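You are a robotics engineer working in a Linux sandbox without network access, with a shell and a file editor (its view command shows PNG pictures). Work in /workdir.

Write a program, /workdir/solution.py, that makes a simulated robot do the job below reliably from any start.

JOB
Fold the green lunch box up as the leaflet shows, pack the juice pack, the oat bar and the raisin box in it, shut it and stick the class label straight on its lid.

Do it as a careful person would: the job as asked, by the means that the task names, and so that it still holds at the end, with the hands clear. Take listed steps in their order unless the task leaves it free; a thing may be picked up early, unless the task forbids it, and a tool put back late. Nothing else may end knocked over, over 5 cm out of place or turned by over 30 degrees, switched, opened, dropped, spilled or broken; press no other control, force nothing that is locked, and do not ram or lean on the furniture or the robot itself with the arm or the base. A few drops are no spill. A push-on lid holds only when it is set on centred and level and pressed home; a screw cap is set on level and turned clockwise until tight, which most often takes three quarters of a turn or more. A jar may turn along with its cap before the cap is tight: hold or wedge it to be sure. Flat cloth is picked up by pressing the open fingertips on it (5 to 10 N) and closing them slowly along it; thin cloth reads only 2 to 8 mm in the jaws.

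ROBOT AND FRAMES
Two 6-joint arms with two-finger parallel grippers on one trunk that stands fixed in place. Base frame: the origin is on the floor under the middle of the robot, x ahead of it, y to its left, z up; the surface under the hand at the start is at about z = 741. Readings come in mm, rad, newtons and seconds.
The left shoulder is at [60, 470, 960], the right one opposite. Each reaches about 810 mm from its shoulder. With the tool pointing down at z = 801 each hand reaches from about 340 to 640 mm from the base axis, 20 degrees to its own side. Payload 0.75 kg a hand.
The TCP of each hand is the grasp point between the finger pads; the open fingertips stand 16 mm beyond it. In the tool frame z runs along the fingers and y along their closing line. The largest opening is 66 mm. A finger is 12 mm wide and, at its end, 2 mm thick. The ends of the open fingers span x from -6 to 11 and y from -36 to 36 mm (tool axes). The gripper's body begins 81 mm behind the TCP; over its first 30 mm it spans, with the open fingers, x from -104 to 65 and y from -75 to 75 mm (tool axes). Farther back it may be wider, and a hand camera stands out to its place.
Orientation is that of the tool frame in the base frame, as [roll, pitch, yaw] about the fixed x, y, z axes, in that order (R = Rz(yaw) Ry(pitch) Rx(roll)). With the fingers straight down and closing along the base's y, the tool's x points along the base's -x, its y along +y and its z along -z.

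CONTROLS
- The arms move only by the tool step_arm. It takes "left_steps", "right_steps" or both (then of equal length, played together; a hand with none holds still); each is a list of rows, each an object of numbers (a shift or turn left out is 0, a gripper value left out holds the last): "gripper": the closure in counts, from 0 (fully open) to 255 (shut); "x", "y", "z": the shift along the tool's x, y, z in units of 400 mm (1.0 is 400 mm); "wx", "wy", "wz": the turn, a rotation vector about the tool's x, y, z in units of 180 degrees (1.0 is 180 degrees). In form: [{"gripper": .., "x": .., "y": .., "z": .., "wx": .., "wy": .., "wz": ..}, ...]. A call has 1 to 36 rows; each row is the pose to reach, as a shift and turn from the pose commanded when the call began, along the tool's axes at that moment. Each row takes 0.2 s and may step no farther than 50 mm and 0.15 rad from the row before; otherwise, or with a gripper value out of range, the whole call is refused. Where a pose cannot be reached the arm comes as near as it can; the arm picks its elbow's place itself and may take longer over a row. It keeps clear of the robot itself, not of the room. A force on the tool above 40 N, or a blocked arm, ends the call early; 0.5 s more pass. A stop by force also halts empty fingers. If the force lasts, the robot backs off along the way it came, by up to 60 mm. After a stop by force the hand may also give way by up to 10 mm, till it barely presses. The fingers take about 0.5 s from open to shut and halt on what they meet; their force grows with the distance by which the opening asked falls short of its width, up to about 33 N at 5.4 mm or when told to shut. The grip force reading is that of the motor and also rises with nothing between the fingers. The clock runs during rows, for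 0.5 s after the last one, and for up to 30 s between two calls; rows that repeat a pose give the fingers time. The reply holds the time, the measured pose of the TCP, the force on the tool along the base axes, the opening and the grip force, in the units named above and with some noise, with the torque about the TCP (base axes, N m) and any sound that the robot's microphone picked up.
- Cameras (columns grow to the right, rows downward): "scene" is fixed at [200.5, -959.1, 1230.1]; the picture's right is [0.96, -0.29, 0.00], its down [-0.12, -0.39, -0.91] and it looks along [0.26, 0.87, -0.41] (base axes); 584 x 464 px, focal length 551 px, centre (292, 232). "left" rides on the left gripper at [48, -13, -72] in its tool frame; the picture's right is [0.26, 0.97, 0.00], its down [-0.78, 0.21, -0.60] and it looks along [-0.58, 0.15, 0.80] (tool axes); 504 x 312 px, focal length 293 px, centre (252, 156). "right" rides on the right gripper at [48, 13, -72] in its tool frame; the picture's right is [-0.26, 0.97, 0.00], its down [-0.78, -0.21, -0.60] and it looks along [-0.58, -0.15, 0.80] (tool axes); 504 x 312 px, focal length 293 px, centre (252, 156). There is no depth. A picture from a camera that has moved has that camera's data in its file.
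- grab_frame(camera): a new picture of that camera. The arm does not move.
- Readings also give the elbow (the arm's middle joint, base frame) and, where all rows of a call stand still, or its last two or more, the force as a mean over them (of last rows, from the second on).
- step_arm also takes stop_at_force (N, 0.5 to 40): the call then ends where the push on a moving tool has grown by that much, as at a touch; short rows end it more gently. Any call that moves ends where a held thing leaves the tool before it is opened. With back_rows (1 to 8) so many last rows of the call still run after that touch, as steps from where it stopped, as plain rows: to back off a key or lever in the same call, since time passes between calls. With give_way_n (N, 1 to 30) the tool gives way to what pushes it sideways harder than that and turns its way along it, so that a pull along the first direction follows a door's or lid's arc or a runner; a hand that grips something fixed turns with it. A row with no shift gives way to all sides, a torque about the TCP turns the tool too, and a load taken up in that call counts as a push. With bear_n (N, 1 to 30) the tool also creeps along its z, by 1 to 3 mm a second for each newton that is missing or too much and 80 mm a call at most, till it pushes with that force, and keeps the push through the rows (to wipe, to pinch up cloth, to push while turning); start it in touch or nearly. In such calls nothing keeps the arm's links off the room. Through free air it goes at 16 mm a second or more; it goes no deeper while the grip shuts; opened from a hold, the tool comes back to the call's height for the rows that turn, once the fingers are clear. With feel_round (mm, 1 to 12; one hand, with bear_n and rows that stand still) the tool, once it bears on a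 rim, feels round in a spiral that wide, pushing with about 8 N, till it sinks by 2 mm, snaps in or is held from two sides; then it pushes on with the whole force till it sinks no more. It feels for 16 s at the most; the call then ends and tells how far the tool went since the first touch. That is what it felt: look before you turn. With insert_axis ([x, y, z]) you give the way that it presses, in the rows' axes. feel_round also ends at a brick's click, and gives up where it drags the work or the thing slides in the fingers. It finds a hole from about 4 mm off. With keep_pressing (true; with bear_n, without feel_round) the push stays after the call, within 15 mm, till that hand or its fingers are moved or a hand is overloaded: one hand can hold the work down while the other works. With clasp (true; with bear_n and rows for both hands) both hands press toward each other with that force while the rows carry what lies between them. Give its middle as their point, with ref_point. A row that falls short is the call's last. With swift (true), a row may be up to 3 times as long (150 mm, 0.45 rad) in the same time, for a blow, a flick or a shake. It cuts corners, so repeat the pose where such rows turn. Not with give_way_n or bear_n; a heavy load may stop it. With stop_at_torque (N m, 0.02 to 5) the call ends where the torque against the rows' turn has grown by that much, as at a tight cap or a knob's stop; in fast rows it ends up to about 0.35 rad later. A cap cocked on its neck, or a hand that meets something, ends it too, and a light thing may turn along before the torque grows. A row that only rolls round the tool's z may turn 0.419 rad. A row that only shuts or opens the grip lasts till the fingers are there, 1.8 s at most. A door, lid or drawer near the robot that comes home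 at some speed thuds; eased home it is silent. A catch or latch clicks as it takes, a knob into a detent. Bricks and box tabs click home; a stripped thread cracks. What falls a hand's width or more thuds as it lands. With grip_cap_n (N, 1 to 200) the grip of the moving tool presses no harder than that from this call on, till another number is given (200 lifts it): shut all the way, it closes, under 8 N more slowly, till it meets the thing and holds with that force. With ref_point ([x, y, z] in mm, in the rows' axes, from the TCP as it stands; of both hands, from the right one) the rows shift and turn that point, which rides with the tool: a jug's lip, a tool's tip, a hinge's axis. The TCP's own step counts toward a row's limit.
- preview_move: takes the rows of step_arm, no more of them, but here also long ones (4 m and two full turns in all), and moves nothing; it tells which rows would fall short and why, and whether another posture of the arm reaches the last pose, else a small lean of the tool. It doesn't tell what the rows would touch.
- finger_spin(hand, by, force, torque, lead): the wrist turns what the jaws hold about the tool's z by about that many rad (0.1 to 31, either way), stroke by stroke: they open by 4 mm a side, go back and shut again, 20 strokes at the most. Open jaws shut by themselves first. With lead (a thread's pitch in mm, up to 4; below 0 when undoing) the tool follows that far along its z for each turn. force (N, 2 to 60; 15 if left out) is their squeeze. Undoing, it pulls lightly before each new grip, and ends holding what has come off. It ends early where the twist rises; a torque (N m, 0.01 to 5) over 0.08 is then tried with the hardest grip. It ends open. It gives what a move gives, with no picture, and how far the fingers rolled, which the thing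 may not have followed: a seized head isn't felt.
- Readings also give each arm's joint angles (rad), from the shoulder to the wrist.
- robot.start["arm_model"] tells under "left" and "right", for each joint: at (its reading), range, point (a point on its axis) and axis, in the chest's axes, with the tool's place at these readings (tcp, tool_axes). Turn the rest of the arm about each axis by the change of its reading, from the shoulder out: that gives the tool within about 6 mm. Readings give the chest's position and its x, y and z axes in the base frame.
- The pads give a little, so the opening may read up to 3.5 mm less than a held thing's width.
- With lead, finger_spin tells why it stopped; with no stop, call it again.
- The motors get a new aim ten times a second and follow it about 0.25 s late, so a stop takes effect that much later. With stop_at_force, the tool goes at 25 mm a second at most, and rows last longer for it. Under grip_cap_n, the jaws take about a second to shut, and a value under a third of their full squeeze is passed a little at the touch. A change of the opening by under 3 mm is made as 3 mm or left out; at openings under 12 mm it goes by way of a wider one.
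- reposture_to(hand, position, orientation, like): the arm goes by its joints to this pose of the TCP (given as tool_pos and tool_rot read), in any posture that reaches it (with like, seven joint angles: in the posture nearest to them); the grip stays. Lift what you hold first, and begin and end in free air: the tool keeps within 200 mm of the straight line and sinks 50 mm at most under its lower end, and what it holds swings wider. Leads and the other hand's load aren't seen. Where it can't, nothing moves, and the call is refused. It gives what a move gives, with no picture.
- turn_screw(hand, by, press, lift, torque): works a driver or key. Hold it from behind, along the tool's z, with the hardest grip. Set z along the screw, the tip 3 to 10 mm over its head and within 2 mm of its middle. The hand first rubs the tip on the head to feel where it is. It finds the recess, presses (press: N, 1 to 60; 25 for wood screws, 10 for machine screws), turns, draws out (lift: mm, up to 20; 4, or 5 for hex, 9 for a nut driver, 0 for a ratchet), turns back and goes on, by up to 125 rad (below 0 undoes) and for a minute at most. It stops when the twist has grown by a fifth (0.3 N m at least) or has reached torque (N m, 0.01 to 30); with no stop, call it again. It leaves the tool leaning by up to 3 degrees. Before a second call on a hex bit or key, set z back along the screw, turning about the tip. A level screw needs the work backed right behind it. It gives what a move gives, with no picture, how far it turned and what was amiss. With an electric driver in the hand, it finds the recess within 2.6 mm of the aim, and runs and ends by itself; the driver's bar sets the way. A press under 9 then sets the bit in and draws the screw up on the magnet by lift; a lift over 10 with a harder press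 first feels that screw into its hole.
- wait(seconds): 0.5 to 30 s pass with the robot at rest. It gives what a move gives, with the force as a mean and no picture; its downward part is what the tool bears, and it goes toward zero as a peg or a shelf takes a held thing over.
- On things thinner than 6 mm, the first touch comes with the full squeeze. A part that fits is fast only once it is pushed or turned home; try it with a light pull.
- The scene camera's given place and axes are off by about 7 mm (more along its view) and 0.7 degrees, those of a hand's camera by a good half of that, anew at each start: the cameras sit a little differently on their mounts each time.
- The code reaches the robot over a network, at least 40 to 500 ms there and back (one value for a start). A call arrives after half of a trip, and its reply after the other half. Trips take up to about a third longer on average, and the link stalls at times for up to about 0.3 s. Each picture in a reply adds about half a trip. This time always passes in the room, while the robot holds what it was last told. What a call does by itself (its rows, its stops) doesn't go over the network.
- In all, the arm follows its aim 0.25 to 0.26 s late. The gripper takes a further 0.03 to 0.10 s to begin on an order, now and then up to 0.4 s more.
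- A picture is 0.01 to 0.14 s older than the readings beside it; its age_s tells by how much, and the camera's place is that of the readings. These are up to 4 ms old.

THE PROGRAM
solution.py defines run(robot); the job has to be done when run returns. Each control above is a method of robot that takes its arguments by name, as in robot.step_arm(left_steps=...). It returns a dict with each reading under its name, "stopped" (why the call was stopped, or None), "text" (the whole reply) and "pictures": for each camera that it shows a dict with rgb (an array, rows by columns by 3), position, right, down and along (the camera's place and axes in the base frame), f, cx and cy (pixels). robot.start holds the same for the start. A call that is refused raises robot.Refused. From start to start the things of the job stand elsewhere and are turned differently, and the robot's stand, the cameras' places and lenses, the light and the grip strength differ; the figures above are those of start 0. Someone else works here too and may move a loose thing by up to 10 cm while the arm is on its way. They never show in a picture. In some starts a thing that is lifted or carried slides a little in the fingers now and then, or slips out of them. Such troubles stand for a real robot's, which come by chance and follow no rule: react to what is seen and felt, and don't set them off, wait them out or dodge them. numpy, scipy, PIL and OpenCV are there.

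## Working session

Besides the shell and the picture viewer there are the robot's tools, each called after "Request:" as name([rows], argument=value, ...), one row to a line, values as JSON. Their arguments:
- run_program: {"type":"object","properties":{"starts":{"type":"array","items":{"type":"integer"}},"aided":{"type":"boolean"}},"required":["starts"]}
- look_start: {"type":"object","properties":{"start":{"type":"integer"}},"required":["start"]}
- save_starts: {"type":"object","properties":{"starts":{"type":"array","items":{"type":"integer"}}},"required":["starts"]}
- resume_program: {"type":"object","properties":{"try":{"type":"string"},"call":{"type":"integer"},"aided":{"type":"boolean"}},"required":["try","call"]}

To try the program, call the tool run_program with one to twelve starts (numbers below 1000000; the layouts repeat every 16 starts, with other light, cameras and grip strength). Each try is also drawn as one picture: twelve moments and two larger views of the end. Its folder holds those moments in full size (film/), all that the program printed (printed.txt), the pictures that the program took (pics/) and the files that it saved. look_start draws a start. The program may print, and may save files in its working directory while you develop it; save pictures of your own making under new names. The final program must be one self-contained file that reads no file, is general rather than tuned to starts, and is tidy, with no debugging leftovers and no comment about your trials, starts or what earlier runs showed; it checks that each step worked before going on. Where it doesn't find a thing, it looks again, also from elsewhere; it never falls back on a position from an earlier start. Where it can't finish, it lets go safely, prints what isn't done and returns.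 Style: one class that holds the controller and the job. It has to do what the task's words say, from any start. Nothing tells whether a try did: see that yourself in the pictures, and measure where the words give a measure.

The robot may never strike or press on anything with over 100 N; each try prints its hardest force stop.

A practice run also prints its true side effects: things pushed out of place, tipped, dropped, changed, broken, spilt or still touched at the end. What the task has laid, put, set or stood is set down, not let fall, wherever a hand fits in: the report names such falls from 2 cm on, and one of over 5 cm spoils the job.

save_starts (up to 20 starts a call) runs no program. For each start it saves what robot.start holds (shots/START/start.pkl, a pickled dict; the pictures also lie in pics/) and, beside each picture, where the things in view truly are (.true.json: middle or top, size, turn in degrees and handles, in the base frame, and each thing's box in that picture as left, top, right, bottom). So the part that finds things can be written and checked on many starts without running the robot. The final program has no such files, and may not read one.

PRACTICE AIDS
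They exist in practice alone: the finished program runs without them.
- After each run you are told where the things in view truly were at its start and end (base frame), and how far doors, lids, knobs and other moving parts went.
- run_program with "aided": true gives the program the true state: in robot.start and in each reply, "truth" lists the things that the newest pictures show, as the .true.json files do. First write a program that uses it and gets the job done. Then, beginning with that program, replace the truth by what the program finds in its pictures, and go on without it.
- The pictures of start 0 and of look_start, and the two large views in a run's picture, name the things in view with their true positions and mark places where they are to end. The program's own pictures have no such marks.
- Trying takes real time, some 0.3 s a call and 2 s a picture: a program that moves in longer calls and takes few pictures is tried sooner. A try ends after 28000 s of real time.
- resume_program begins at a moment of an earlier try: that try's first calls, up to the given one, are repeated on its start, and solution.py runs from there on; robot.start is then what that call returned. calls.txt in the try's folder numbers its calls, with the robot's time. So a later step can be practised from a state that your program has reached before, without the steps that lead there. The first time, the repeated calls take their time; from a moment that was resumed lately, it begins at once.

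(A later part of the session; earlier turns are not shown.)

```bash
cd /workdir; tail -60 runs/148_start83/out.txt | cut -c1-220
```

```text
DO 698 t1495 fold left wing r 146 60 1 @408 -290 15 r392/-12
obs91 708 sr ok 136/151 mv 3 3 lw:80 | d[-3.   0.6  2.2] -0.4 t0 lt=83 li=96 lw=85 ri=93
  = 710 t1519 w65.5 p0 box -3 1 0 0 lw=85
obs92 713 sr ok 115/126 mv 1 -0  | d[-3.6  0.   2.3] -0.3 t0 lt=83 lw=85 rt=87 ri=93
DO 710 t1529 fold right wing r 146 60 1 @410 -287 18 r395/-9
obs93 720 sr ok 136/143 mv 10 -5 lw:82 rw:83 | d[-2.  -0.4  2.5] -0.2 t0 fl=-1 lt=83 lw=85 rt=87 ri=93
  = 722 t1552 w65.5 p0 box -2 -0 0 0 rw=84
obs94 725 sr ok 216/227 mv 1 0  | d[-2.7 -0.6  2.5] -0.5 t0 fl=-1 lt=83 lw=85 rt=87 ri=93
DO 722 t1560 fold flap r 100 0 -1 @404 -280 14 r393/-15
obs95 732 sr ok 191/209 mv 23 0  | d[-2.4 -0.5  2.6] 0.3 t0 fl=47 lt=83 lw=85 rt=87 ri=93
obs96 735 srr ok 320/342 mv 0 0 fl:47 | d[-2.3 -0.   2.8] 0.1 t0 ba=91 lid=2 lt=83 rt=87 ri=93
  = 737 t1591 w65.7 p0 box -2 -0 0 0 ba=91 fl=47
obs97 740 sr ok 165/187 mv 1 0  | d[-2.7 -0.6  2.8] -0.1 t0 ba=91 lid=2 lt=83 li=96 lw=85 rt=87 ri=93
DO 737 t1599 shut lid r 0 0 -1 @397 -258 14 r399/-18
  > 744 t1604 w55.9 p0 box -3 -1 0 0 lid=5 fl=62
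  > 746 t1607 w56.0 p0 box -3 -1 0 0 lid=8 fl=89
  > 748 t1609 w50.4 p0 box -3 -1 0 0 lid=11 fl=107
  > 750 t1610 w41.4 p0 box -3 -1 0 0 fl=110
  > 752 t1612 w41.6 p6 box -3 -1 0 0 fl=112
obs98 754 sr ok 167/176 mv 2 -0 fl:112 | d[-3.9  0.6  2.7] 0.2 t0 ba=91 lid=12 lt=83 lw=85 rt=87 ri=93 rw=84
  > 756 t1614 w41.4 p6 box -4 1 0 0 lid=20
obs99 758 sr ok 159/171 mv 0 0 fl:113 | d[-4.1  0.9  2.7] -0.0 t0 ba=91 lid=20 lt=83 lw=85 rt=87 ri=93
  > 760 t1617 w41.4 p6 box -4 1 0 0 lid=28
obs100 762 sr ok 139/149 mv 1 -0 fl:113 | d[-4.6  0.5  2.7] 0.2 t0 ba=91 lid=28 lt=83 lw=85 rt=87 ri=93
  > 764 t1620 w41.8 p6 box -5 1 0 0 lid=39 lw=87 rw=87
obs101 766 sr ok 142/148 mv 1 0 lid:42 fl:110 | d[-4.2 -0.   2.7] -0.0 t0 ba=91 lid=39 fl=112 lt=83 lw=87 rt=87 ri=93 rw=87
  ! 767 stopped in row 2 (right hand): the held thing left the tool
  > 768 t1623 w36.9 p0 box -4 -1 0 0 lid=46 fl=117
  ! 769 stopped in row 3 (right hand): the held thing left the tool
  > 770 t1625 w34.8 p0 box -0 -1 1 0 fl=119
  > 774 t1628 w35.1 p10 box -0 -1 1 0 lid=50 fl=117
obs102 776 sr ok 124/132 mv 4 1 lid:53 | d[-4.  -0.   2.7] 0.1 t0 ba=91 lid=50 fl=117 lt=83 lw=88 rt=87 ri=93 rw=88
  > 778 t1631 w35.1 p10 box -2 0 0 0 lid=56
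obs103 780 sr ok 119/124 mv 2 0 lid:58 | d[-3.5  0.4  2.7] -0.2 t0 ba=91 lid=56 fl=117 lt=83 lw=88 rt=87 ri=93 rw=88
  > 782 t1634 w35.0 p10 box -1 1 1 0 lid=62
obs104 784 sr ok 118/123 mv 2 1 lid:64 | d[-3.3  1.1  2.7] 0.1 t0 lid=62 lt=83 lw=88 rt=87 ri=93
  > 786 t1636 w35.1 p10 box -3 1 0 0 lid=66 fl=115
  > 788 t1638 w41.0 p10 box -3 2 0 0 lid=70 fl=103
  > 790 t1640 w40.9 p10 box -3 2 0 0 lid=75 fl=101
  > 792 t1642 w40.9 p10 box -3 2 0 0 lid=82 fl=97 lw=89
  > 794 t1644 w40.9 p10 box -3 2 0 0 lid=88 fl=91
  > 796 t1645 w40.9 p14 box -3 2 0 0 lid=90 fl=89
obs105 800 sr ok 126/130 mv 2 -0  | ba=91 lt=83 lw=89 rt=87 ri=93
obs106 804 srr ok 246/260 mv 1 0 lid:83 | d[-3.2 -0.   2.7] 0.2 t0 ba=91 lid=91 fl=89 lt=83 li=96 lw=89 rt=87 ri=93 rw=89
  = 806 t1666 w65.9 p0 box -3 -0 0 0 rw=89
Setback in sticking the label on: there is no room to stick the label on
obs107 814 sl ok 119/123 mv 2 -0  | d[-4.2 -1.4  2.7] 0.4 t0 lt=83 li=96 lw=89
obs108 822 sr ok 201/208 mv 2 0  | d[-3.8  0.3  2.8] 0.2 t0 lid=91 lt=83 li=96 lw=89 rt=87 ri=93 rw=89
DO 818 t1710 drag box r 28 90 @407 -255 16 r408/-16
obs109 843 sr ok 132/140 mv 20 -2  | lid=92 fl=88 lt=83 li=96 lw=89 rt=87 ri=93 rw=89
DO 844 t1749 take label l 38 @362 54 14 r514/68
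  way ('left', -60, -1)
obs110 856 sl ok 69/71 mv 1 -0  | lt=83 li=96 rt=87 ri=93 rw=89
DO 852 t1771 stick label on l 28 0 @361 55 14 r513/68
The label lies on the lid, 1 degrees from straight.
  items cla [26.  0. 62.] 89 t3;
obs111 873 sl ok 101/103 mv 1 0  | fl=88 lt=83 li=96 lw=89 rt=87 ri=93 rw=89
DO 869 t1806 press label down l 0 0 @361 55 14 r513/68
  items cla [26.  0. 61.] 89 t3;
== MARK end 888 t 1833.1 cpu 220
```

```bash
cd /workdir/dev; cat src/50_room.py; python3 ed.py lid_strokes carry perform
```

```text
    # ---- Making room: moving the box and the food to where the hands can work ----

    def room_map(self, cloud):
        """Gives a function that tells for many moves of some points roughly how far they keep from a cloud of others."""
        corner, free = vec(-400, -800, self.state[TABLE] - 4), np.ones((180, 250, 40), bool)

        def cells(moves, points):
            moved = np.float32(moves[:, :3] / 8) @ np.float32(np.insert(points, 3, 1, axis=1).T)
            return tuple(np.clip(np.int32(moved[:, i] - corner[i] / 8), 0, size - 1) for i, size in enumerate(free.shape))

        free[cells(np.eye(4)[None], cloud)] = False
        distance = 8 * distance_transform_edt(free)
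        return lambda moves, points: in_batches(lambda some: distance[cells(some, points)].min(1), moves)

    def scope(self, stroke, moves, distance, only=None):
        """For each way to make a stroke (or only one leg): its joint room and first posture after each move of the box."""
        panels = self.cloud(self.box_bodies(without=stroke.moving))
        footings = moves @ self.footing()
        supported = (self.overlap(footings, stroke.support) > 0) & (distance(footings, stroke.swept) > 14)
        hands, bends = self.ways_for(stroke)
        for variant, hand in itertools.product(stroke.variants, hands):
            poses, openings = self.course({name: leg for name, leg in stroke.plan(**variant).items() if only in (None, name)})
            bodies = [body for pose in poses for body in self.hand_bodies(hand, pose)]
            clear = min(self.gap(bodies, panels, 2), self.cloud(bodies)[:, 2].min() - self.state[TABLE]) > 1
            bodies += [body for waypoint in zip(poses, openings) for body in self.finger_bodies(*waypoint)]
            swept = thinned(self.cloud(bodies), 22)
            least = distance(np.eye(4)[None], swept)[0]
            if least > 19 or not self.choose(stroke._replace(variants=[variant], hands=[hand])):
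                least = 19
            for bend in bends:
                first = self.inverse(hand, moves @ poses[0], bend)
                room = self.joint_room(first[:, None]) * supported * clear
                for some in poses[::5] + [np.array(poses)]:
                    room[room > 0] = in_batches(lambda moved: self.joint_room(self.inverse(hand, moved @ some, bend)),
                                                moves[room > 0, None])
                room[room > 0] *= distance(moves[room > 0], swept) >= max(least, 1)
                room[room > 0] *= self.arm_is_free(stroke, variant, hand, moves[room > 0])
                yield room, first

    def room_for(self, stroke, moves, distance):
        """A stroke's joint room after each move of the box; none where the box bars the way to what must be fetched for it."""
        room = np.ones(len(moves))
        if stroke.subject == 'box':
            room = np.max([room for room, _ in self.scope(stroke, moves, distance)], 0)
        fetching = stroke.after and stroke.after.subject != 'box' and self.choose(stroke.after._replace(moving=self.panels))
        if fetching:
            _, hand, q, variant = fetching
            qs = self.inverse(hand, self.course(stroke.after.plan(**variant))[0], np.sign(q[4]))
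            way = self.room_map(self.cloud([body for q in qs for body in self.arm_bodies(hand, q)]))
            room *= way(moves, thinned(self.cloud(self.box_bodies()), 18)) > 15
        return room.clip(0, 0.25)

    def slide_graph(self, cells, moves, cramp, distance):
        """The efforts of sliding the box between cells: one layer of nodes for the box let go, and one for each grip on it."""
        pairs = cKDTree(cells, boxsize=(99, 99, 36)).query_pairs(1.5, output_type='ndarray')
        a, b = np.vstack([pairs, pairs[:, ::-1]]).T
        effort = norm(wrap(cells[a] - cells[b], 36), axis=1) * (10 + cramp[a] + cramp[b])
        count = len(cells)

        def links(starts, ends, efforts):
            return sparse.csr_matrix((np.float32(efforts), (starts, ends)), (count, 999 * count))

        layers, parts = [None], [links([], [], [])]
        for way in (self.sliding, self.towing, self.hauling, self.dragging):
            stroke = way(self.state[PLACE][None])
            for (start, _), (room, posture) in zip(self.scope(stroke, moves, distance),
                                                   self.scope(stroke, moves, distance, 'leave')):
                taken, held, base = np.flatnonzero(start > 0.03), np.flatnonzero(room > 0.03), len(layers) * count
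                follows = (np.minimum(room[a], room[b]) > 0.03) & ((cells[a, 2] == cells[b, 2]) | (way != self.dragging))
                follows[follows] = np.abs(posture[a[follows]] - posture[b[follows]]).max(1) < 0.5
                if len(taken):
                    parts[0] += links(taken, taken + base, 400 - 200 * start[taken])
                    parts.append(links(a[follows], b[follows] + base, effort[follows]) + links(held, held, np.ones(len(held))))
                    layers.append(way)
        graph = sparse.vstack(parts)
        graph.resize(len(layers) * count, len(layers) * count)
        return graph, layers

    def make_way(self, strokes, reach, margin):
        """Slides the box toward the nearest place within reach where one of the strokes can be made, as far as one grip goes."""
        room = self.cloud(self.room_bodies() + list(self.pedestals.values()))
        state, distance = self.state, self.room_map(room[cKDTree(self.cloud(self.box_bodies())).query(room)[0] > 20])
        span, turns = (40, 1) if 'lid' in self.done else (reach // 20, 36)
        cells = corners(range(2 * span + 1), range(2 * span + 1), range(turns))
        places = state[PLACE] + (cells - (span, span, 0)) * (20, 20, 10)
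        moves = standing(places, state[TABLE]) @ inv(self.footing())
        gaps = distance(moves, thinned(self.cloud(self.box_bodies()), 18))
        leeway = np.minimum(gaps, self.overlap(moves @ self.footing(), self.panels['floor'].body.corners) + 30)
        here = (cells == (span, span, 0)).all(1)
        free = (leeway >= min(leeway[here][0], margin)) & (gaps >= min(gaps[here][0], 8))
        cells, places, moves, here, cramp = cells[free], places[free], moves[free], here[free], np.maximum(40 - leeway[free], 0)
        graph, layers = self.slide_graph(cells, moves, cramp, distance)
        count, (cost, previous) = len(cells), dijkstra(graph, True, here.argmax(), True)
        rooms = np.array([self.room_for(stroke, moves, distance) for stroke in strokes])
        stretch = np.min([norm(places[:, :2] - shoulder[:2], axis=1) for shoulder in SHOULDER.values()], 0).clip(440)
        cost = np.where((rooms.max(0) > 0.05) & ~here, cost[:count] + 5 * cramp + 3 * stretch - 1500 * rooms.sum(0), np.inf)
        for _ in range(25):
            path = [cost.argmin()]
            if np.isinf(cost[path[0]]):
                break
            self.state = self.placed(places[path[0]])
            possible = any(self.choose(stroke, 0.04) for stroke in strokes)
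            self.state = state
            cost[np.abs(cells - cells[path[0]]).max(1) <= 1] = np.inf
            while previous[path[0]] >= 0:
                path.insert(0, previous[path[0]])
            held = np.array(list(itertools.takewhile(lambda node: node >= count, path[1:])))
            slide = layers[held[0] // count](places[held % count])
            if possible and self.choose(slide):
                self.perform(slide, may_shift=False)
                return True
        return False

    def moving_along(self, stroke):
        """A stroke that takes the whole box along may begin anywhere, and need keep clear of it only as the hand goes in."""
        panels = self.cloud(self.box_bodies())
        variants = [variant for variant in stroke.variants
                    if all(self.gap(self.hand_bodies('left', pose), panels) > 1 for pose, _ in stroke.plan(**variant)['enter'])]
        return stroke._replace(variants=variants, moving=self.panels, support=np.zeros((0, 3)))

    def sliding(self, places):
        """Slides the box along places by its front wall."""
        now = self.angle('front')

        def plan(angles, x, lean, flip):
            poses = [self.pose_of('front', {'front': a}) for a in spread(*angles, 6)]
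            poses += list(standing(places, self.state[TABLE]) @ inv(self.footing()) @ poses[-1])
            return self.grip_legs('front', (x, -112.7), lean - 90, flip, poses, depth=20 if self.packed else 24)

        def act(legs, **_):
            if self.lead(legs, dwell=0.5 if now > 80 else SETTING_TIME):
                self.state = self.placed(places[-1])
            self.expect({'front': max(now, 45)}, 25)

        angles = [(now, max(now, 87))] if now > 50 else [(max(now, 39), 90), (62, 90), (55, 60)] if now > 16 else ()
        variants = choices(angles=angles, x=(28, -28), lean=(0, 25, -25), flip=(1, -1))
        variants += [dict(variant, lean=variant['x']) for variant in choices(angles=angles, x=(45, -45), flip=(1, -1))]
        return self.moving_along(Stroke('slide the box', plan, act, variants if self.angle('lid') < 20 else []))

    def towing(self, places):
        """Slides the box along places by a front ear, as a last resort while the front wall is low."""
        ear, wall = self.ears_of('front')[0], max(self.angle('front') + 3, 18)

        def plan(**grip):
            poses = [self.pose_of(ear, {'front': wall, ear: a}) for a in spread(max(self.angle(ear), 64 - 1.2 * wall), 66, 6)]
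            poses += list(standing(places, self.state[TABLE]) @ inv(self.footing()) @ poses[-1])
            return self.ear_legs(ear, [poses], **grip)

        def act(legs, **_):
            if self.lead(legs, dwell=0.5):
                self.state = self.placed(places[-1])
            self.expect({ear: max(self.angle(ear), 33)}, 25, slide=20)

        needed = 'room' in self.done and wall < 50 and self.angle(ear) + self.angle('front') > 25
        return self.moving_along(Stroke('tow the box', plan, act, choices(lean=(35, 60, 85), flip=(1, -1)) if needed else []))

    def hauling(self, places):
        """Slides the box along places by a side wall, once the flap hangs over the front wall."""
        def plan(side, pitch, flip):
            def at(footing, height, opening):
                x = SIDES[side]
                return self.across(f'{side} outer', 15 * x, flip, x * pitch, footing)(vec(-4, height), 90, opening)

            here, way = self.footing(), standing(places, self.state[TABLE])
            return dict(enter=[at(here, height, 38) for height in (115, 36)], grip=[at(here, 36, 0)],
                        lead=[at(footing, 36, 0) for footing in way], ease=[],
                        leave=[at(way[-1], *key) for key in ((36, 20), (36, 38), (115, 38))])

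        def act(legs, **_):
            if self.lead(legs, dwell=0.5, layers=2):
                self.state = self.placed(places[-1])
            self.review(slide=20)

        variants = choices(pitch=(22, 35), side=list(SIDES), flip=(1, -1))
        needed = len(self.packed) == len(FOOD) and self.angle('flap') > 20 and 'lid' not in self.done
        return self.moving_along(Stroke('haul the box', plan, act, variants if needed else []))

    def dragging(self, places):
        """Drags the box along places under the fingertips; it cannot be turned that way."""
        spot = vec(0, 0, LID_TOP) if 'lid' in self.done else vec(0, 30 * (self.angle('back') < 40), CARD)

        def plan(pitch, heading):
            tip = shift(spot) @ turn(Z, heading) @ frame(-pitch * X, vec(sin(pitch), 0, -cos(pitch)), Y)
            poses = standing(places, self.state[TABLE]) @ tip
            return dict(enter=[self.at_tip(shift(height * Z) @ poses[0], OPEN) for height in (80, 8, 1)],
                        lead=[self.at_tip(pose, OPEN) for pose in poses],
                        leave=[self.at_tip(shift(height * Z) @ poses[-1], OPEN) for height in (5, 90)])

        def act(legs, **_):
            self.move(legs['enter'], stride=15)
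            for pose, opening in legs['lead'][:1] + legs['lead']:
                height = np.clip(self.held_up((pose, opening)), -8, 12)
                self.move([(shift(height * Z) @ pose, opening)], stride=15, push=11)
            self.move(legs['leave'])
            self.state = self.placed(places[-1])
            self.review(slide=20)

        variants = choices(pitch=(0,), heading=(90, -90)) + choices(pitch=(28,), heading=range(0, 360, 45))
        return self.moving_along(Stroke('drag the box', plan, act, variants if 'lid' in self.done or not self.packed else []))

    def feel_table(self, place):
        """Touches down at a place. If the table reaches that far, it is known from then on."""
        def plan(pitch, heading):
            pose = shift(place) @ turn(Z, heading) @ frame(ORIGIN, vec(sin(pitch), 0, -cos(pitch)), Y)
            return dict(enter=[self.at_tip(shift(height * Z) @ pose, 0) for height in (70, 20, 0)])

        def bears(waypoint, push):
            self.move([waypoint], dwell=2, push=push)
            return push + self.held_up(waypoint) / self.softness() > 8

        def act(legs, **_):
            self.move(legs['enter'][:2], stride=15)
            try:
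                self.move(legs['enter'][2:], stride=5)
                found = any(bears(legs['enter'][-1], push) for push in (6, 12, 18))
            except Setback:
                found = True
            self.move(legs['enter'][:1])
            if found:
                self.widen_table([place + 25 * unit(self.middle - place)])
            return found

        stroke = Stroke('feel the table', plan, act, choices(pitch=(0, 20), heading=range(0, 360, 60)), subject=None)
        return self.choose(stroke) and self.perform(stroke, may_shift=False)

    def make_room(self):
        """Feels how far the table goes on beyond the food, and sets the food down there."""
        ways = {name: self.things[name].pose[:3, 3] - self.middle for name in FOOD if name in self.things}
        if ways and not self.tries['feel the table']:
            for aside in (0, 14, -14, 28, -28):
                for reach in (620, 540):
                    if self.feel_table(self.middle + (*polar(reach, bearing(sum(ways.values())) + aside), 0)):
                        break
        for name in sorted(ways, key=lambda name: -norm(ways[name])):
            self.tries[f'clear the {name} away'] += name not in self.done
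            if name not in self.done and self.tries[f'clear the {name} away'] < 5:
                self.set_aside(name, may_shift=False)
            self.done.add(name)
        self.done.add('room')

    def lid_strokes(self):
        """The strokes that can come next in shutting the box. The wings can be creased only while the flap is straight."""
        def is_creased(wing):
            return min(self.angle(wing) + self.tries[f'fold the {wing}'], self.spring_back(self.peaks[wing])) > 81

        if self.angle('lid') > 40:
            raise Setback('the lid has sunk too far for the flap to be tucked in')
        sides = [side for side in SIDES if not is_creased(f'{side} wing')]
        if not sides:
            return [self.curling_flap(100) if self.angle('flap') < 38 else self.tucking()]
        if self.angle('flap') > 30:
            return [self.curling_flap(0)]
        return ([self.turning_wing(side, (60, 48)) for side in sides] +
                [self.turning_wing(side, (15, 30, 0)) for side in sides if self.angle(f'{side} wing') < 40])

    def carry(self, pairs, may_shift=True):
        """Makes one pair of a stroke that takes a thing and (from its maker) one that puts it down. False if none reaches it."""
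        strokes = [putting()._replace(after=take) for take, putting in pairs if self.choose(take._replace(moving=self.panels))]
        if strokes:
            self.perform(*strokes, may_shift=may_shift)
        return bool(strokes)

    def perform(self, *strokes, may_shift=True):
        """Makes one of the strokes, once the hand has seen from close by, or from elsewhere, that its subject is still there."""
        confirmed = False
        for _ in range(5):
            stroke, hand, q, variant = self.get_ready(strokes, may_shift)
            if stroke.after:
                self.perform(stroke.after, may_shift=False)
                return self.perform(stroke._replace(after=None), may_shift=False)
            planned, opening = stroke.plan(**variant)['enter'][0]
            self.travel(hand, q, opening)
            ready = self.sees(stroke.subject) or confirmed
            if not ready:
                self.look_again(stroke.subject)
            legs = stroke.plan(**variant)
            confirmed = norm(legs['enter'][0][0][:3, 3] - planned[:3, 3]) < 15
            if ready and confirmed:
                self.tries[stroke.name] += 1
                self.ways_tried[stroke.name, hand, str(variant)] += 1
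                return stroke.act(legs, **variant)
        raise Setback(f'nothing stays in sight to {strokes[0].name}')
```

```bash
cd /workdir; ls start0/pics; ls shots | head; cat shots/1/pics/000_scene.true.json 2>/dev/null | python3 -c "
import json,sys
d=json.load(sys.stdin)
for t in (d if isinstance(d,list) else d.get('things',d)):
    print(json.dumps(t)[:400])
" | head -40; ls runs/148_start83 | head -30; grep -l "no room to stick" runs/1[2-4]*/printed.txt runs/1[2-4]*/out.txt 2>/dev/null
```

```text
000_left.json
000_left.png
000_right.json
000_right.png
000_scene.json
000_scene.png
0
1
10
11
12
13
14
15
16
17
{"name": "green lunch box", "centre": [406.0, 114.0, 748.0], "size": [196.0, 108.0, 3.0], "yaw": 100.0, "tilt": 0, "foot_top_z": [747.0, 750.0], "box": [347, 251, 417, 308]}
{"name": "juice pack", "centre": [401.0, -222.0, 762.0], "size": [45.0, 78.0, 30.0], "yaw": -45.0, "tilt": 0, "foot_top_z": [747.0, 777.0], "box": [294, 359, 369, 417]}
{"name": "green lunch box inside", "top": [402.0, 113.0, 750.0], "size": [152.0, 81.0], "yaw": 100.0}
{"name": "oat bar", "centre": [571.0, -125.0, 755.0], "size": [32.0, 84.0, 17.0], "yaw": -66.0, "tilt": 0, "foot_top_z": [747.0, 764.0], "box": [442, 359, 517, 388]}
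{"name": "raisin box", "centre": [315.0, -150.0, 756.0], "size": [42.0, 60.0, 18.0], "yaw": -80.0, "tilt": 0, "foot_top_z": [747.0, 765.0], "box": [259, 330, 307, 361]}
{"name": "class label", "centre": [277.0, 546.0, 822.0], "size": [60.0, 80.0, 0.0], "yaw": -69.0, "tilt": 0, "foot_top_z": [821.0, 822.0], "box": [344, 163, 380, 170]}
{"name": "green lunch box right outer wall", "centre": [385.0, 240.0, 748.0], "moves": "turns", "axis": [0.99, 0.17, 0.0], "pivot": [390.0, 211.0, 748.0], "now": -0.0, "shut_open": [90.0, 0.0], "box": [353, 239, 411, 256]}
{"name": "green lunch box right back ear", "centre": [306.0, 217.0, 748.0], "handles": [[306.0, 236.0, 748.0]], "moves": "turns", "axis": [0.99, 0.17, 0.0], "pivot": [308.0, 193.0, 748.0], "now": 0.0, "shut_open": [90.0, 0.0], "box": [324, 240, 353, 252]}
{"name": "green lunch box right wall top", "centre": [379.0, 271.0, 748.0], "moves": "turns", "axis": [0.99, 0.17, 0.0], "pivot": [380.0, 268.0, 748.0], "now": 0.0, "shut_open": [90.0, 0.0], "box": [356, 239, 408, 243]}
{"name": "green lunch box right inner wall", "centre": [374.0, 303.0, 748.0], "handles": [[371.0, 323.0, 748.0]], "moves": "turns", "axis": [0.99, 0.17, 0.0], "pivot": [379.0, 275.0, 748.0], "now": 0.0, "shut_open": [90.0, 0.0], "box": [357, 228, 408, 242]}
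{"name": "green lunch box right front ear", "centre": [467.0, 244.0, 748.0], "handles": [[460.0, 262.0, 748.0]], "moves": "turns", "axis": [0.99, 0.17, 0.0], "pivot": [473.0, 221.0, 748.0], "now": -0.0, "shut_open": [90.0, 0.0], "box": [412, 246, 441, 259]}
{"name": "green lunch box back wall", "centre": [324.0, 100.0, 748.0], "moves": "turns", "axis": [-0.17, 0.99, 0.0], "pivot": [353.0, 105.0, 748.0], "now": -0.0, "shut_open": [90.0, 0.0], "box": [311, 250, 353, 302]}
{"name": "green lunch box front wall", "centre": [488.0, 128.0, 748.0], "moves": "turns", "axis": [0.17, -0.99, 0.0], "pivot": [459.0, 123.0, 748.0], "now": 0.0, "shut_open": [90.0, 0.0], "box": [411, 256, 454, 311]}
{"name": "green lunch box right lid wing", "centre": [225.0, 193.0, 748.0], "handles": [[211.0, 211.0, 748.0]], "moves": "turns", "axis": [0.99, 0.17, 0.0], "pivot": [231.0, 173.0, 748.0], "now": 0.0, "shut_open": [90.0, 0.0], "box": [272, 238, 321, 251]}
{"name": "green lunch box left lid wing", "centre": [261.0, -20.0, 748.0], "handles": [[254.0, -42.0, 748.0]], "moves": "turns", "axis": [-0.99, -0.17, 0.0], "pivot": [260.0, 1.0, 748.0], "now": 0.0, "shut_open": [90.0, 0.0], "box": [253, 290, 310, 309]}
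{"name": "green lunch box lid", "centre": [244.0, 86.0, 748.0], "moves": "turns", "axis": [-0.17, 0.99, 0.0], "pivot": [295.0, 95.0, 748.0], "now": -0.0, "shut_open": [90.0, 0.0], "box": [249, 247, 323, 296]}
calls.txt
film
film.png
log.pkl
out.txt
pics
printed.txt
solution.py
runs/137_start49/out.txt
runs/148_start83/out.txt
```

View /workdir/start0/pics/000_scene.png

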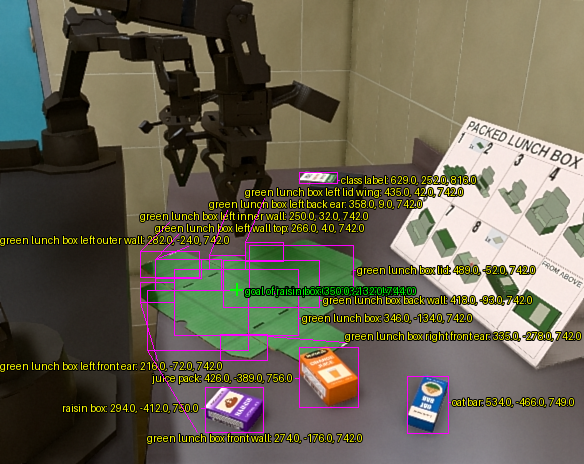

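```bash
cd /workdir/dev; cat core.py | head -80; grep -n "DO\|Setback\|items\|!" ../runs/148_start82/out.txt | cut -c1-200 | tail -45; python3 ed.py taking choose get_ready is_clear joint_room clearance 2>&1 | head -150
```

```text
import glob,pickle,json,sys,time
SRC=''.join(open(f).read() for f in sorted(glob.glob('/workdir/dev/src/*.py')))
open('/tmp/core_all.py','w').write(SRC)
exec(compile(SRC,'/tmp/core_all.py','exec'))
np.set_printoptions(precision=2,suppress=True,linewidth=200)
def fake(start): return LunchBoxJob(SimpleNamespace(start=start))
def overlay(j,v,state=None,k=2):
    state=j.state if state is None else state
    im=cv2.resize(np.uint8(np.clip(v.rgb,0,255))[...,::-1],None,fx=k,fy=k,interpolation=cv2.INTER_CUBIC)
    P,u,n,w,_=j.edges(v,state,j.panels)
    if len(u):
        o,c=j.match(v,u,n,1)
        for a,oo,cc in zip(u,o,c): cv2.circle(im,tuple(map(int,np.round((a+.5)*k-.5))),1,(0,255,255) if cc>.2 and abs(oo)<2 else (0,0,255),-1)
    return im
def sheet(ims,cols,out='/tmp/m.png'):
    h=max(i.shape[0] for i in ims);w=max(i.shape[1] for i in ims)
    W=np.zeros((h*((len(ims)+cols-1)//cols),w*min(cols,len(ims)),3),np.uint8)
    for k,i in enumerate(ims): W[h*(k//cols):][:i.shape[0],w*(k%cols):][:,:i.shape[1]]=i
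    cv2.imwrite(out,W)
def truth(i):
    T={}
    for f in glob.glob(f'/workdir/shots/{i}/pics/*.true.json'):
        for t in json.load(open(f))['things']: T[t['name']]=t
    return T
class Replay:
    def __init__(s,name):
        s.dir=min(glob.glob(f'/workdir/runs/{name}*'),key=len); s.log=pickle.load(open(s.dir+'/log.pkl','rb')); s.j=fake(next(iter(s.log['pics'].values()))['reply']); s.j.workers=list(HANDS)
    def view(s,n,cam):
        e=s.log['pics'][n,cam]; s.j.reply=e['reply']
        F=sorted(glob.glob(s.dir+'/pics/*.png'),key=lambda f:int(f.split('/')[-1].split('_')[0])); K=[int(l.split()[0]) for l in open(s.dir+'/calls.txt') if 'grab_frame' in l]; f=F[K.index(n)-len(K)]; assert cam in f.split('/')[-1]
        return s.j.prepare(cam,dict(e['pic'],rgb=cv2.imread(f)[...,::-1]))
    def load(s,k):
        o=s.o=s.log['obs'][k]; j=s.j; j.state=o['state'].copy(); j.covariance=o['cov'].copy(); j.casts={c:list(x)*5 for c,x in o['casts'].items()}
        j.things={n:SimpleNamespace(body=solid(c),pose=p) for n,(c,p) in pickle.loads(o['things']).items()}
        return [s.view(*v) for v in o['views']]
    def at(s,mark):
        d=pickle.loads(s.log['ck'][mark]); s.j.__dict__.update(d); j=s.j
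        for h in HANDS: j.reply=dict(j.reply,**{h+'_joint angles':np.insert(j.aim[h]*JOINT_SIGN[h],2,0)})
        return j
def why(j,st,hands=None,lim=-0.3):
    panels=j.cloud(j.box_bodies(without=st.moving))
    for v in st.variants[:40]:
        poses,op=j.course(st.plan(**v))
        for hand in hands or j.ways_for(st)[0]:
            for b in(1,-1):
                qs=j.inverse(hand,poses,b); room=j.joint_room(qs)
                if room>lim:
                    other=HANDS[hand=='left']
                    O=dict({n:j.cloud([(t.body,t.pose)]) for n,t in j.things.items() if n not in st.touching},plate=j.cloud(j.room_bodies()[:1]),ped=j.cloud([j.pedestals[hand]]),arm=j.cloud(j.arm_bodies(other,PARKED,OPEN)))
                    g={n:min(j.gap(j.arm_bodies(hand,q,o),P) for q,o in zip(qs,op)) for n,P in O.items()}
                    m=np.minimum(qs-JOINT_LOW,JOINT_HIGH-qs).min(0)
                    print(*[x if isinstance(x,str) else np.round(x[:2,3] if np.ndim(x)==2 else x) for x in v.values()],hand,b,'room %.2f j%d'%(room,m.argmin()),{n:round(x) for n,x in g.items() if x<8},'clear %.0f'%min(j.clearance(hand,q,None,panels) for q in qs),'cmd %.0f'%min(j.gap([(j.plate,STILL),j.pedestals[hand]],j.cloud(j.arm_bodies(hand,q-j.offsets(hand),o))) for q,o in zip(qs,op)))
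def mockat(i,mark='end'):
    j=fake(pickle.load(open(f'/workdir/shots/{i}/start.pkl','rb'))); j.__dict__.update(pickle.loads(pickle.load(open(f'/tmp/mock{i}/log.pkl','rb'))['ck'][mark]))
    for h in HANDS: j.reply=dict(j.reply,**{h+'_joint angles':np.insert(j.aim[h]*JOINT_SIGN[h],2,0)})
    return j
def plan_view(j,extra=None,k=.35):
    im=np.full((int(1200*k),int(1900*k),3),255,np.uint8); f=lambda P:np.int32(np.c_[(950-P[:,1])*k,(1100-P[:,0])*k])
    cv2.polylines(im,[cv2.convexHull(f(np.array(j.on_table)))],True,(200,150,0))
    for b,p in j.room_bodies()+list(j.pedestals.values()): cv2.polylines(im,[cv2.convexHull(f(apply(p,b.corners)))],True,(0,0,200))
    for b,p in j.box_bodies(): cv2.polylines(im,[cv2.convexHull(f(apply(p,b.corners)))],True,(0,140,0))
    if extra is not None:
        for u in f(extra): cv2.circle(im,tuple(map(int,u)),1,(0,0,0),-1)
    return im
def chart(j,st,hand='left'):
    R=np.arange(260,661,50); A=np.arange(-180,180,10); PP=j.panel_poses()
    for v in st.variants:
        M=np.full((len(R),len(A)),-1.)
        poses,_=j.course(st.plan(**v)); B=[b for p in poses for b in j.hand_bodies(hand,p)]
        g={n:j.gap(B,apply(PP[n],j.panels[n].body.cloud)) for n in j.panels if n not in st.moving}; g['table']=min(apply(p,b.corners)[:,2].min() for b,p in B)-j.state[TABLE]
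        bad={n:round(x) for n,x in g.items() if x<1}
        mv=np.array([[j.footing(j.placed((60+r,SHOULDER[hand][1],a))) for a in A] for r in R])@inv(j.footing())
        for b in(1,-1): M=np.maximum(M,j.joint_room(j.inverse(hand,mv[:,:,None]@np.array(poses),b)))
        print(*[np.round(x) if not isinstance(x,str) else x for x in v.values()],bad or '',*['r%d:%d[%d..%d]'%(r,(m>.05).sum(),A[m>.05].min(),A[m>.05].max()) for r,m in zip(R,M) if m.max()>.05])
12:DO 39 t83 lift right front ear l 52 12 -1 @319 430 -15 r262/-6
16:DO 53 t104 lift right front ear l 52 12 1 @316 432 -15 r258/-6
21:DO 70 t132 lift right front ear l 52 12 -1 @305 435 -14 r247/-6
25:DO 84 t154 drag box l 0 90 @294 434 -12 r236/-3
28:DO 96 t166 fold front l 65 35 1 @348 484 -11 r288/-14
33:DO 112 t197 fold front l 147 38 35 0 1 @365 502 -20 r307/-26
37:DO 128 t228 lift left back ear l 52 0 -1 @365 501 -19 r307/-25
41:DO 143 t252 slide box l [87 87] 28 0 1 @374 498 -20 r315/-25
44:DO 154 t273 fold back l 145 35 1 @474 479 80 r414/79
48:DO 170 t312 fold left front ear l 142 10 1 @477 479 78 r417/77
52:DO 182 t347 fold left back ear l 130 43 1 @477 482 77 r417/75
56:DO 194 t376 fold left outer l 53 0 1 @478 484 78 r418/76
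60:DO 208 t406 fold left outer l 94 -6 0 1 @480 485 77 r420/75
65:DO 223 t448 fold right front ear l 142 10 -1 @480 488 76 r421/74
70:DO 239 t490 drag box l 0 -90 @479 485 79 r419/76
73:DO 254 t508 fold right back ear l 130 43 -1 @445 474 78 r385/77
77:DO 266 t542 slide box l [80 87] 28 0 1 @441 470 76 r381/76
80:DO 277 t562 fold right outer l 53 0 -1 @421 471 96 r361/96
84:DO 291 t595 slide box l [85 87] 28 0 1 @418 470 94 r358/94
87:DO 302 t614 fold right outer l 94 6 0 -1 @398 472 94 r338/94
91:DO 314 t642 right back wall l 32 left 1 @395 474 94 r335/93
95:DO 327 t667 lock left wall l 22 1 @394 478 96 r334/95
123:  ! 392 heard: click, click
130:DO 404 t767 lock right wall l 22 -1 @412 480 97 r352/95
155:  ! 456 heard: click, click
162:DO 480 t842 take juice pack l 0 180 @426 480 96 r366/95
164:DO 485 t856 pack juice pack l 51 @426 480 96 r366/95
167:  items jui [53.  6. 18.] -1 t0;
168:DO 497 t884 take raisin box l 0 180 @423 480 97 r363/95
169:Setback in packing the raisin box: the fingers missed the raisin box
172:DO 516 t919 draw raisin box into reach l 48 1 @422 481 97 r362/95
173:Setback in packing the raisin box: the raisin box lay out of reach
175:DO 536 t951 draw raisin box into reach l 48 1 @422 480 97 r362/95
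176:Setback in packing the raisin box: the raisin box lay out of reach
178:DO 556 t982 draw raisin box into reach l 48 1 @423 480 97 r363/95
179:Setback in packing the raisin box: the raisin box lay out of reach
    def taking(self, name, hand, pitch, skews=(0, 12, -12)):
        """A piece of food that is taken askew lines up with the jaws."""
        width, hold, taken_from = FOOD[name][0], self.hold_on(name, pitch), self.things[name].pose[:3, 3]

        def plan(skew, end):
            held = self.things[name].pose @ turn(Z, end + skew) @ hold
            return dict(enter=[self.at_tip(held @ shift(way), min(width + 26 + abs(skew), OPEN))
                               for way in ((25, 0, -90), -35 * Z, ORIGIN)],
                        grip=[self.at_tip(held, 0)], leave=[self.at_tip(shift(45 * Z) @ held, 0)])

        def act(legs, **_):
            self.move(legs['enter'], stride=15)
            self.move(legs['grip'], stride=OPEN, dwell=12, grip_cap_n=JUICE_GRIP if name == 'juice pack' else GENTLE_GRIP)
            if not self.holds(name):
                raise Setback(f'the fingers missed the {name}')
            self.load = Load(name, self.things.pop(name).body, shift(TIP) @ inv(hold),
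                             lambda: self.setting_aside(name, hand, pitch, taken_from))
            self.move(legs['leave'], stride=10)

        skews = [skew for skew in skews if width + 12 * abs(sin(skew)) < 60 * cos(skew)]
        return Stroke(f'take the {name}', plan, act, choices(skew=skews, end=(0, 180)), touching=[name],
                      hands=[hand], subject=name)

    def choose(self, stroke, margin=0.0):
        """The stroke with a hand, a first posture and a variant that make it; None if there are none."""
        footing = self.footing()
        if self.overlap(footing[None], stroke.support)[0] < -10 or self.gap(self.room_bodies(), apply(footing, stroke.swept)) < 4:
            return None
        panels = self.cloud(self.box_bodies(without=stroke.moving))
        options = []
        for rank, variant in enumerate(stroke.variants):
            poses, openings = self.course(stroke.plan(**variant))
            for hand, bend in itertools.product(*self.ways_for(stroke)):
                qs = self.inverse(hand, poses, bend)
                room = self.joint_room(qs)
                if room > margin and self.arm_is_free(stroke, variant, hand, np.eye(4)[None])[0]:
                    cost = 0.2 * rank / len(stroke.variants) - min(room, 0.25) + 0.01 * norm(qs[0] - self.posture(hand))
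                    cost += 0.08 * self.ways_tried[stroke.name, hand, str(variant)]
                    options.append((cost, hand, qs, openings, variant))
        for _, hand, qs, openings, variant in sorted(options, key=lambda option: option[0]):
            if self.stroke_is_clear(hand, qs, openings, self.obstacles(hand, stroke.touching, parked=True), panels):
                return (stroke, hand, qs[0], variant) if not stroke.after or self.choose(stroke.after) else None
        return None

    def get_ready(self, strokes, may_shift=True):
        """Chooses the first of the strokes that is within reach, sliding the box till there is one."""
        for _ in range(8):
            choice = next(filter(None, map(self.choose, strokes)), None)
            if choice:
                return choice
            if not may_shift:
                break
            if not (self.make_way(strokes, 280, 15) or 'room' in self.done and self.make_way(strokes, 480, 10)):
                if 'room' in self.done:
                    raise NoRoom(f'there is no room to {strokes[0].name}')
                self.make_room()
                return self.get_ready(strokes)
        raise Setback(f'the hand cannot get there to {strokes[0].name}')

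    @staticmethod
    def joint_room(qs):
        """How far (rad) a run of postures keeps from the joints' ends, from a straight wrist and from a jump."""
        room = np.minimum(np.minimum(qs - JOINT_LOW, JOINT_HIGH - qs), np.abs(qs[..., 4:5]) - 0.2).min((-2, -1))
        return np.minimum(room, 0.8 - np.abs(np.diff(qs, axis=-2)).max((-2, -1), initial=0))

    def clearance(self, hand, q, opening, points):
        """How far the arm, with what it carries, keeps from the points, the table and itself."""
        bodies = self.arm_bodies(hand, q, opening)
        lowest = min(apply(pose, body.corners)[:, 2].min() for body, pose in bodies)
        return min(lowest - self.state[TABLE], self.gap(bodies, points), self.gap(bodies[4:6], self.cloud(bodies[3:4])) + 5)
```

View /workdir/runs/148_start82/film.png

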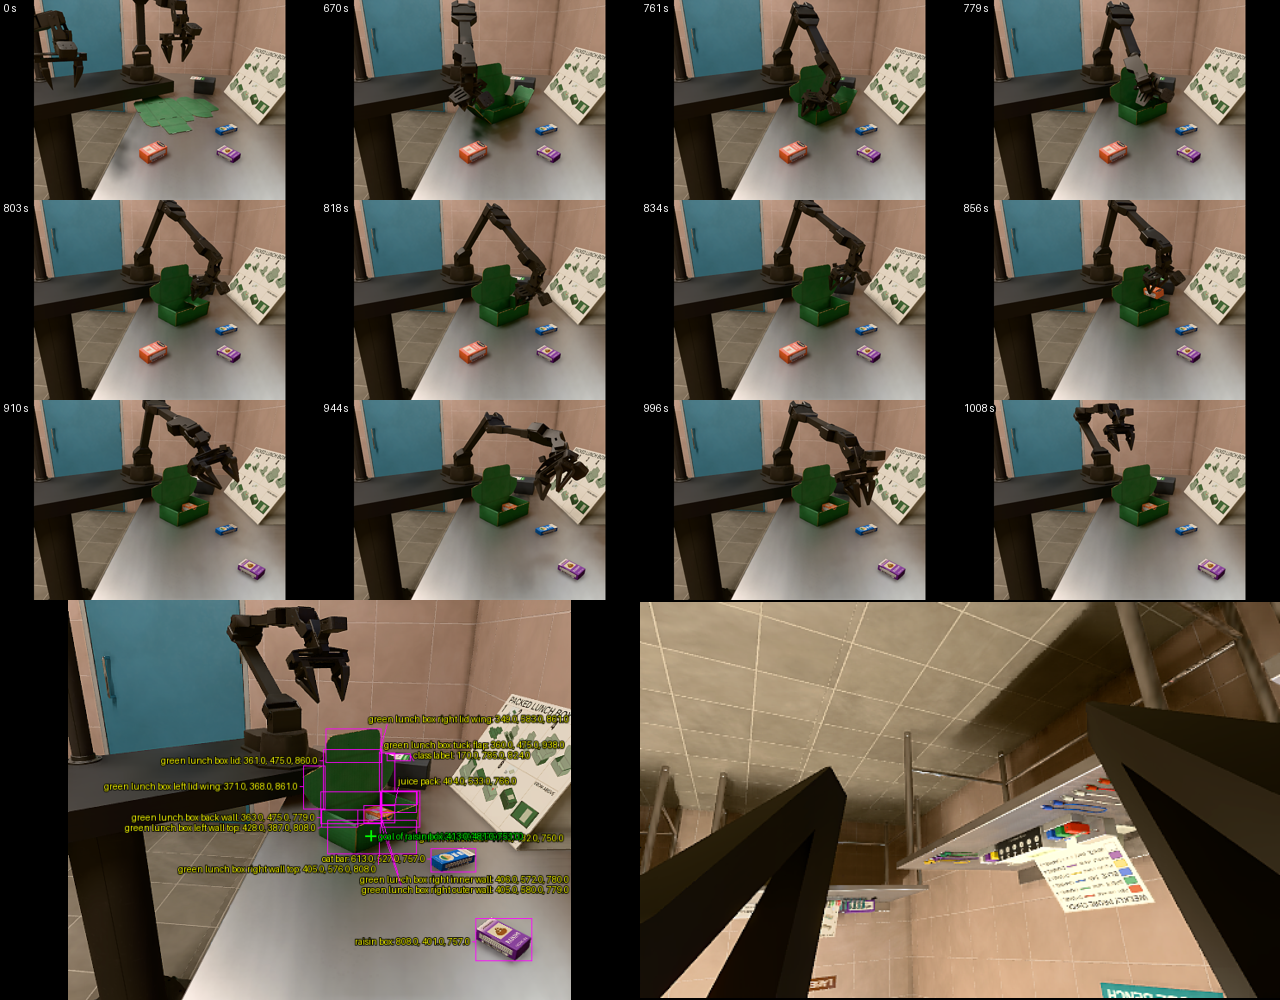

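```bash
cd /workdir/dev; cat src/00_head.py | sed -n 1,75p; cat src/15_move.py
```

```text
"""Folds the lunch box, packs it, shuts it and labels it.

Lengths are in mm, joint angles in rad, all other angles in degrees; poses are 4x4 matrices.
The box frame lies under the middle of the floor: x along the long side, y toward the lid, z up.
"""
import contextlib
import itertools
import re
from collections import Counter, namedtuple
from functools import partial
from types import SimpleNamespace

import cv2
import numpy as np
from numpy.linalg import inv, norm
from scipy import sparse
from scipy.ndimage import distance_transform_edt
from scipy.sparse.csgraph import dijkstra
from scipy.spatial import ConvexHull, cKDTree
from scipy.spatial.transform import Rotation

X, Y, Z = np.eye(3)
ORIGIN = np.zeros(3)
STILL = np.eye(4)


def vec(*values):
    return np.array(values, float)


def unit(v):
    return v / np.maximum(norm(v, axis=-1, keepdims=True), 1e-12)


def sin(degrees):
    return np.sin(np.radians(degrees))


def cos(degrees):
    return np.cos(np.radians(degrees))


def polar(radius, degrees):
    return radius * vec(cos(degrees), sin(degrees))


def wrap(angle, period=360):
    return (angle + period / 2) % period - period / 2


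def bearing(v):
    return np.degrees(np.arctan2(v[1], v[0]))


def shift(v):
    pose = np.eye(4)
    pose[:3, 3] = v
    return pose


def turn(axis, degrees=1.0, about=ORIGIN):
    pose = np.eye(4)
    pose[:3, :3] = cv2.Rodrigues(np.radians(degrees) * axis)[0]
    pose[:3, 3] = about - pose[:3, :3] @ about
    return pose


def frame(origin, z, y):
    """The pose with this origin and z axis whose y axis is as near to y as can be."""
    z = unit(z)
    y = unit(y - z * (y @ z))
    pose = shift(origin)
    pose[:3, :3] = np.c_[np.cross(y, z), y, z]
    return pose

    # ---- Moving the arms ----

    def call(self, control, **arguments):
        try:
            self.reply = getattr(self.robot, control)(**arguments)
        except self.robot.Refused as refusal:
            raise Setback(str(refusal)) from None
        self.clicks += sum(line.count('click') for line in self.reply['text'].splitlines() if line.startswith('heard'))

    def wait(self, seconds):
        self.call('wait', seconds=seconds)

    def reposture(self, hand, q):
        pose = self.forward(hand, q)
        self.call('reposture_to', hand=hand, position=pose[:3, 3].tolist(), like=np.insert(q * JOINT_SIGN[hand], 2, 0).tolist(),
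                  orientation=Rotation.from_matrix(pose[:3, :3]).as_euler('xyz').tolist())
        self.command[hand], self.aim[hand] = pose, self.read_joints(hand)
        self.adrift.discard(hand)

    @staticmethod
    def rows(waypoints, stride=32.0, swing=6.0):
        """Cuts the way between (pose, opening) waypoints into rows; the first waypoint is left out."""
        poses, openings = [], []
        for (a, wide_a), (b, wide_b) in zip(waypoints, waypoints[1:]):
            n = int(np.ceil(max(norm(b[:3, 3] - a[:3, 3]) / stride, norm(turn_between(a, b)) / swing,
                                abs(wide_b - wide_a) / min(stride, 22), 0.01)))
            for share in np.arange(1, n + 1) / n:
                poses.append(blend(a, b, share))
                openings.append(wide_a + share * (wide_b - wide_a))
        return poses, openings

    @staticmethod
    def in_steps(present, openings):
        """The gripper makes no change under 3 mm, so it is led to its last opening in larger ones."""
        result = [openings[-1]]
        for opening in openings[-2::-1]:
            change = opening - result[0]
            result.insert(0, result[0] if abs(change) < 1.7 else result[0] + np.sign(change) * max(abs(change), 3.3))
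        for i, opening in enumerate(result):
            if abs(opening - present) >= 3 or opening in (0, OPEN):
                break
            result[i] = present
        return result

    def drive(self, hand, qs, openings, **options):
        """Runs a hand through postures (as read), one a row, aiming ahead by the joints' lag."""
        poses = []
        for q in qs:
            self.friction[hand] = np.clip(self.friction[hand] + (q - self.aim[hand]) / 0.001, -1, 1)
            self.aim[hand] = q
            poses.append(self.forward(hand, q + self.lag(q, self.friction[hand])))
        poses, openings = self.rows([(self.command[hand], self.opening[hand])] + list(zip(poses, openings)),
                                    *(1 + 2 * options.get('swift', False)) * vec(49, 8.4))
        openings = self.in_steps(self.opening[hand], openings)
        for first in range(0, len(poses), 36):
            base, rows = self.command[hand], []
            for pose, opening in zip(poses[first:first + 36], openings[first:]):
                values = np.r_[apply(inv(base), pose[:3, 3]) / 400, turn_between(base, pose) / 180,
                               np.clip(255 * (1 - opening / OPEN), 0, 255)]
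                rows.append(dict(zip(('x', 'y', 'z', 'wx', 'wy', 'wz', 'gripper'), values.tolist())))
            self.call('step_arm', **{hand + '_steps': rows}, **options)
            self.command[hand], self.opening[hand] = pose, opening
            if self.reply['stopped']:
                self.command[hand], self.aim[hand] = self.read_pose(hand), self.read_joints(hand)
                self.push = 0.0
                self.adrift.add(hand)
                raise (Slipped if 'left the tool' in self.reply['stopped'] else Setback)(self.reply['stopped'])
            self.mind_shortfall(hand, [base] + poses[first:])

    def mind_shortfall(self, hand, poses):
        """A row that is out of reach ends its call, and the command stays where the arm has got to."""
        short = re.search(r'row (\d+):.*short by ([\d.]+) mm', self.reply['text'])
        if short:
            before, wanted = poses[int(short[1]) - 1:][:2]
            self.command[hand] = blend(wanted, before, min(float(short[2]) / max(norm((wanted - before)[:3, 3]), 0.1), 1))
            self.adrift.add(hand)
            if norm((poses[-1] - self.command[hand])[:3, 3]) > 12:
                self.aim[hand], self.push = self.read_joints(hand), 0.0
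                raise Setback('the arm fell short')

    def move(self, waypoints, stride=32.0, swing=6.0, dwell=0, push=0.0, **options):
        """Moves the working hand through (true pose, opening) waypoints; by the last it presses down with push (N)."""
        hand = self.hand
        q = self.aim[hand] + self.offsets(hand)
        q -= self.push * self.give(q)
        poses, openings = self.rows([(self.forward(hand, q), self.opening[hand])] + list(waypoints), stride, swing)
        qs = self.inverse(hand, poses + poses[-1:] * dwell, np.sign(q[4]))
        if self.joint_room(np.vstack([q, qs])) < -0.1:
            raise Setback('the hand cannot follow the way')
        qs += [force * self.give(q) for q, force in zip(qs, np.linspace(push and self.push, push, len(qs) + 1)[1:])]
        self.push = push
        self.drive(hand, qs - self.offsets(hand), openings + openings[-1:] * dwell, **options)

    def insist(self, waypoints, **how):
        """A move in which card may slide out from between the fingers."""
        for waypoint in waypoints:
            for _ in range(6):
                with contextlib.suppress(Slipped):
                    self.move([waypoint], **how)
                    break

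    def settle(self, waypoint, tolerance=1.0):
        """Takes out what is left of the servo error at a waypoint in free air."""
        for _ in range(4):
            if np.abs(apply(self.tool(), TIP) - apply(waypoint[0], TIP)).max() < tolerance:
                return
            self.aim[self.hand] = self.read_joints(self.hand)
            self.move([waypoint])

    def bear_down(self, waypoints, most, **how):
        """A move against springy card, with as much push (N) as it takes to keep the fingertips at their height."""
        for waypoint in waypoints:
            push = self.push
            self.insist([waypoint], push=push, **how)
            wanted = np.clip(push + self.held_up(waypoint) / self.softness(), 0, most)
            if abs(self.held_up(waypoint)) > 2.5 and wanted != push:
                self.insist([waypoint], push=wanted)

    def press(self, waypoint, push, felt=31):
        """Presses down at a waypoint by degrees, up to a push (N) or till the arm feels so much force."""
        while self.push < push and norm(self.reply[self.hand + '_contact_force']) < felt and self.hand not in self.adrift:
            self.move([waypoint], push=min(self.push + 5, push))

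    def let_go(self):
        """Opens the fingers where they are and draws them back."""
        tool, opening = self.tool(), min(self.width() + 20, OPEN)
        if self.load and self.load.name in FOOD:
            self.things[self.load.name] = SimpleNamespace(body=self.load.body, pose=shift(self.under(tool) + 15 * Z))
        self.load = None
        for up, back, grip in ((0, 0, GENTLE_GRIP), (10, 30, FULL_GRIP), (30, 70, FULL_GRIP)):
            with contextlib.suppress(Setback):
                self.move([(shift(up * Z) @ tool @ shift(-back * Z), opening)], stride=15, dwell=6, grip_cap_n=grip)
```

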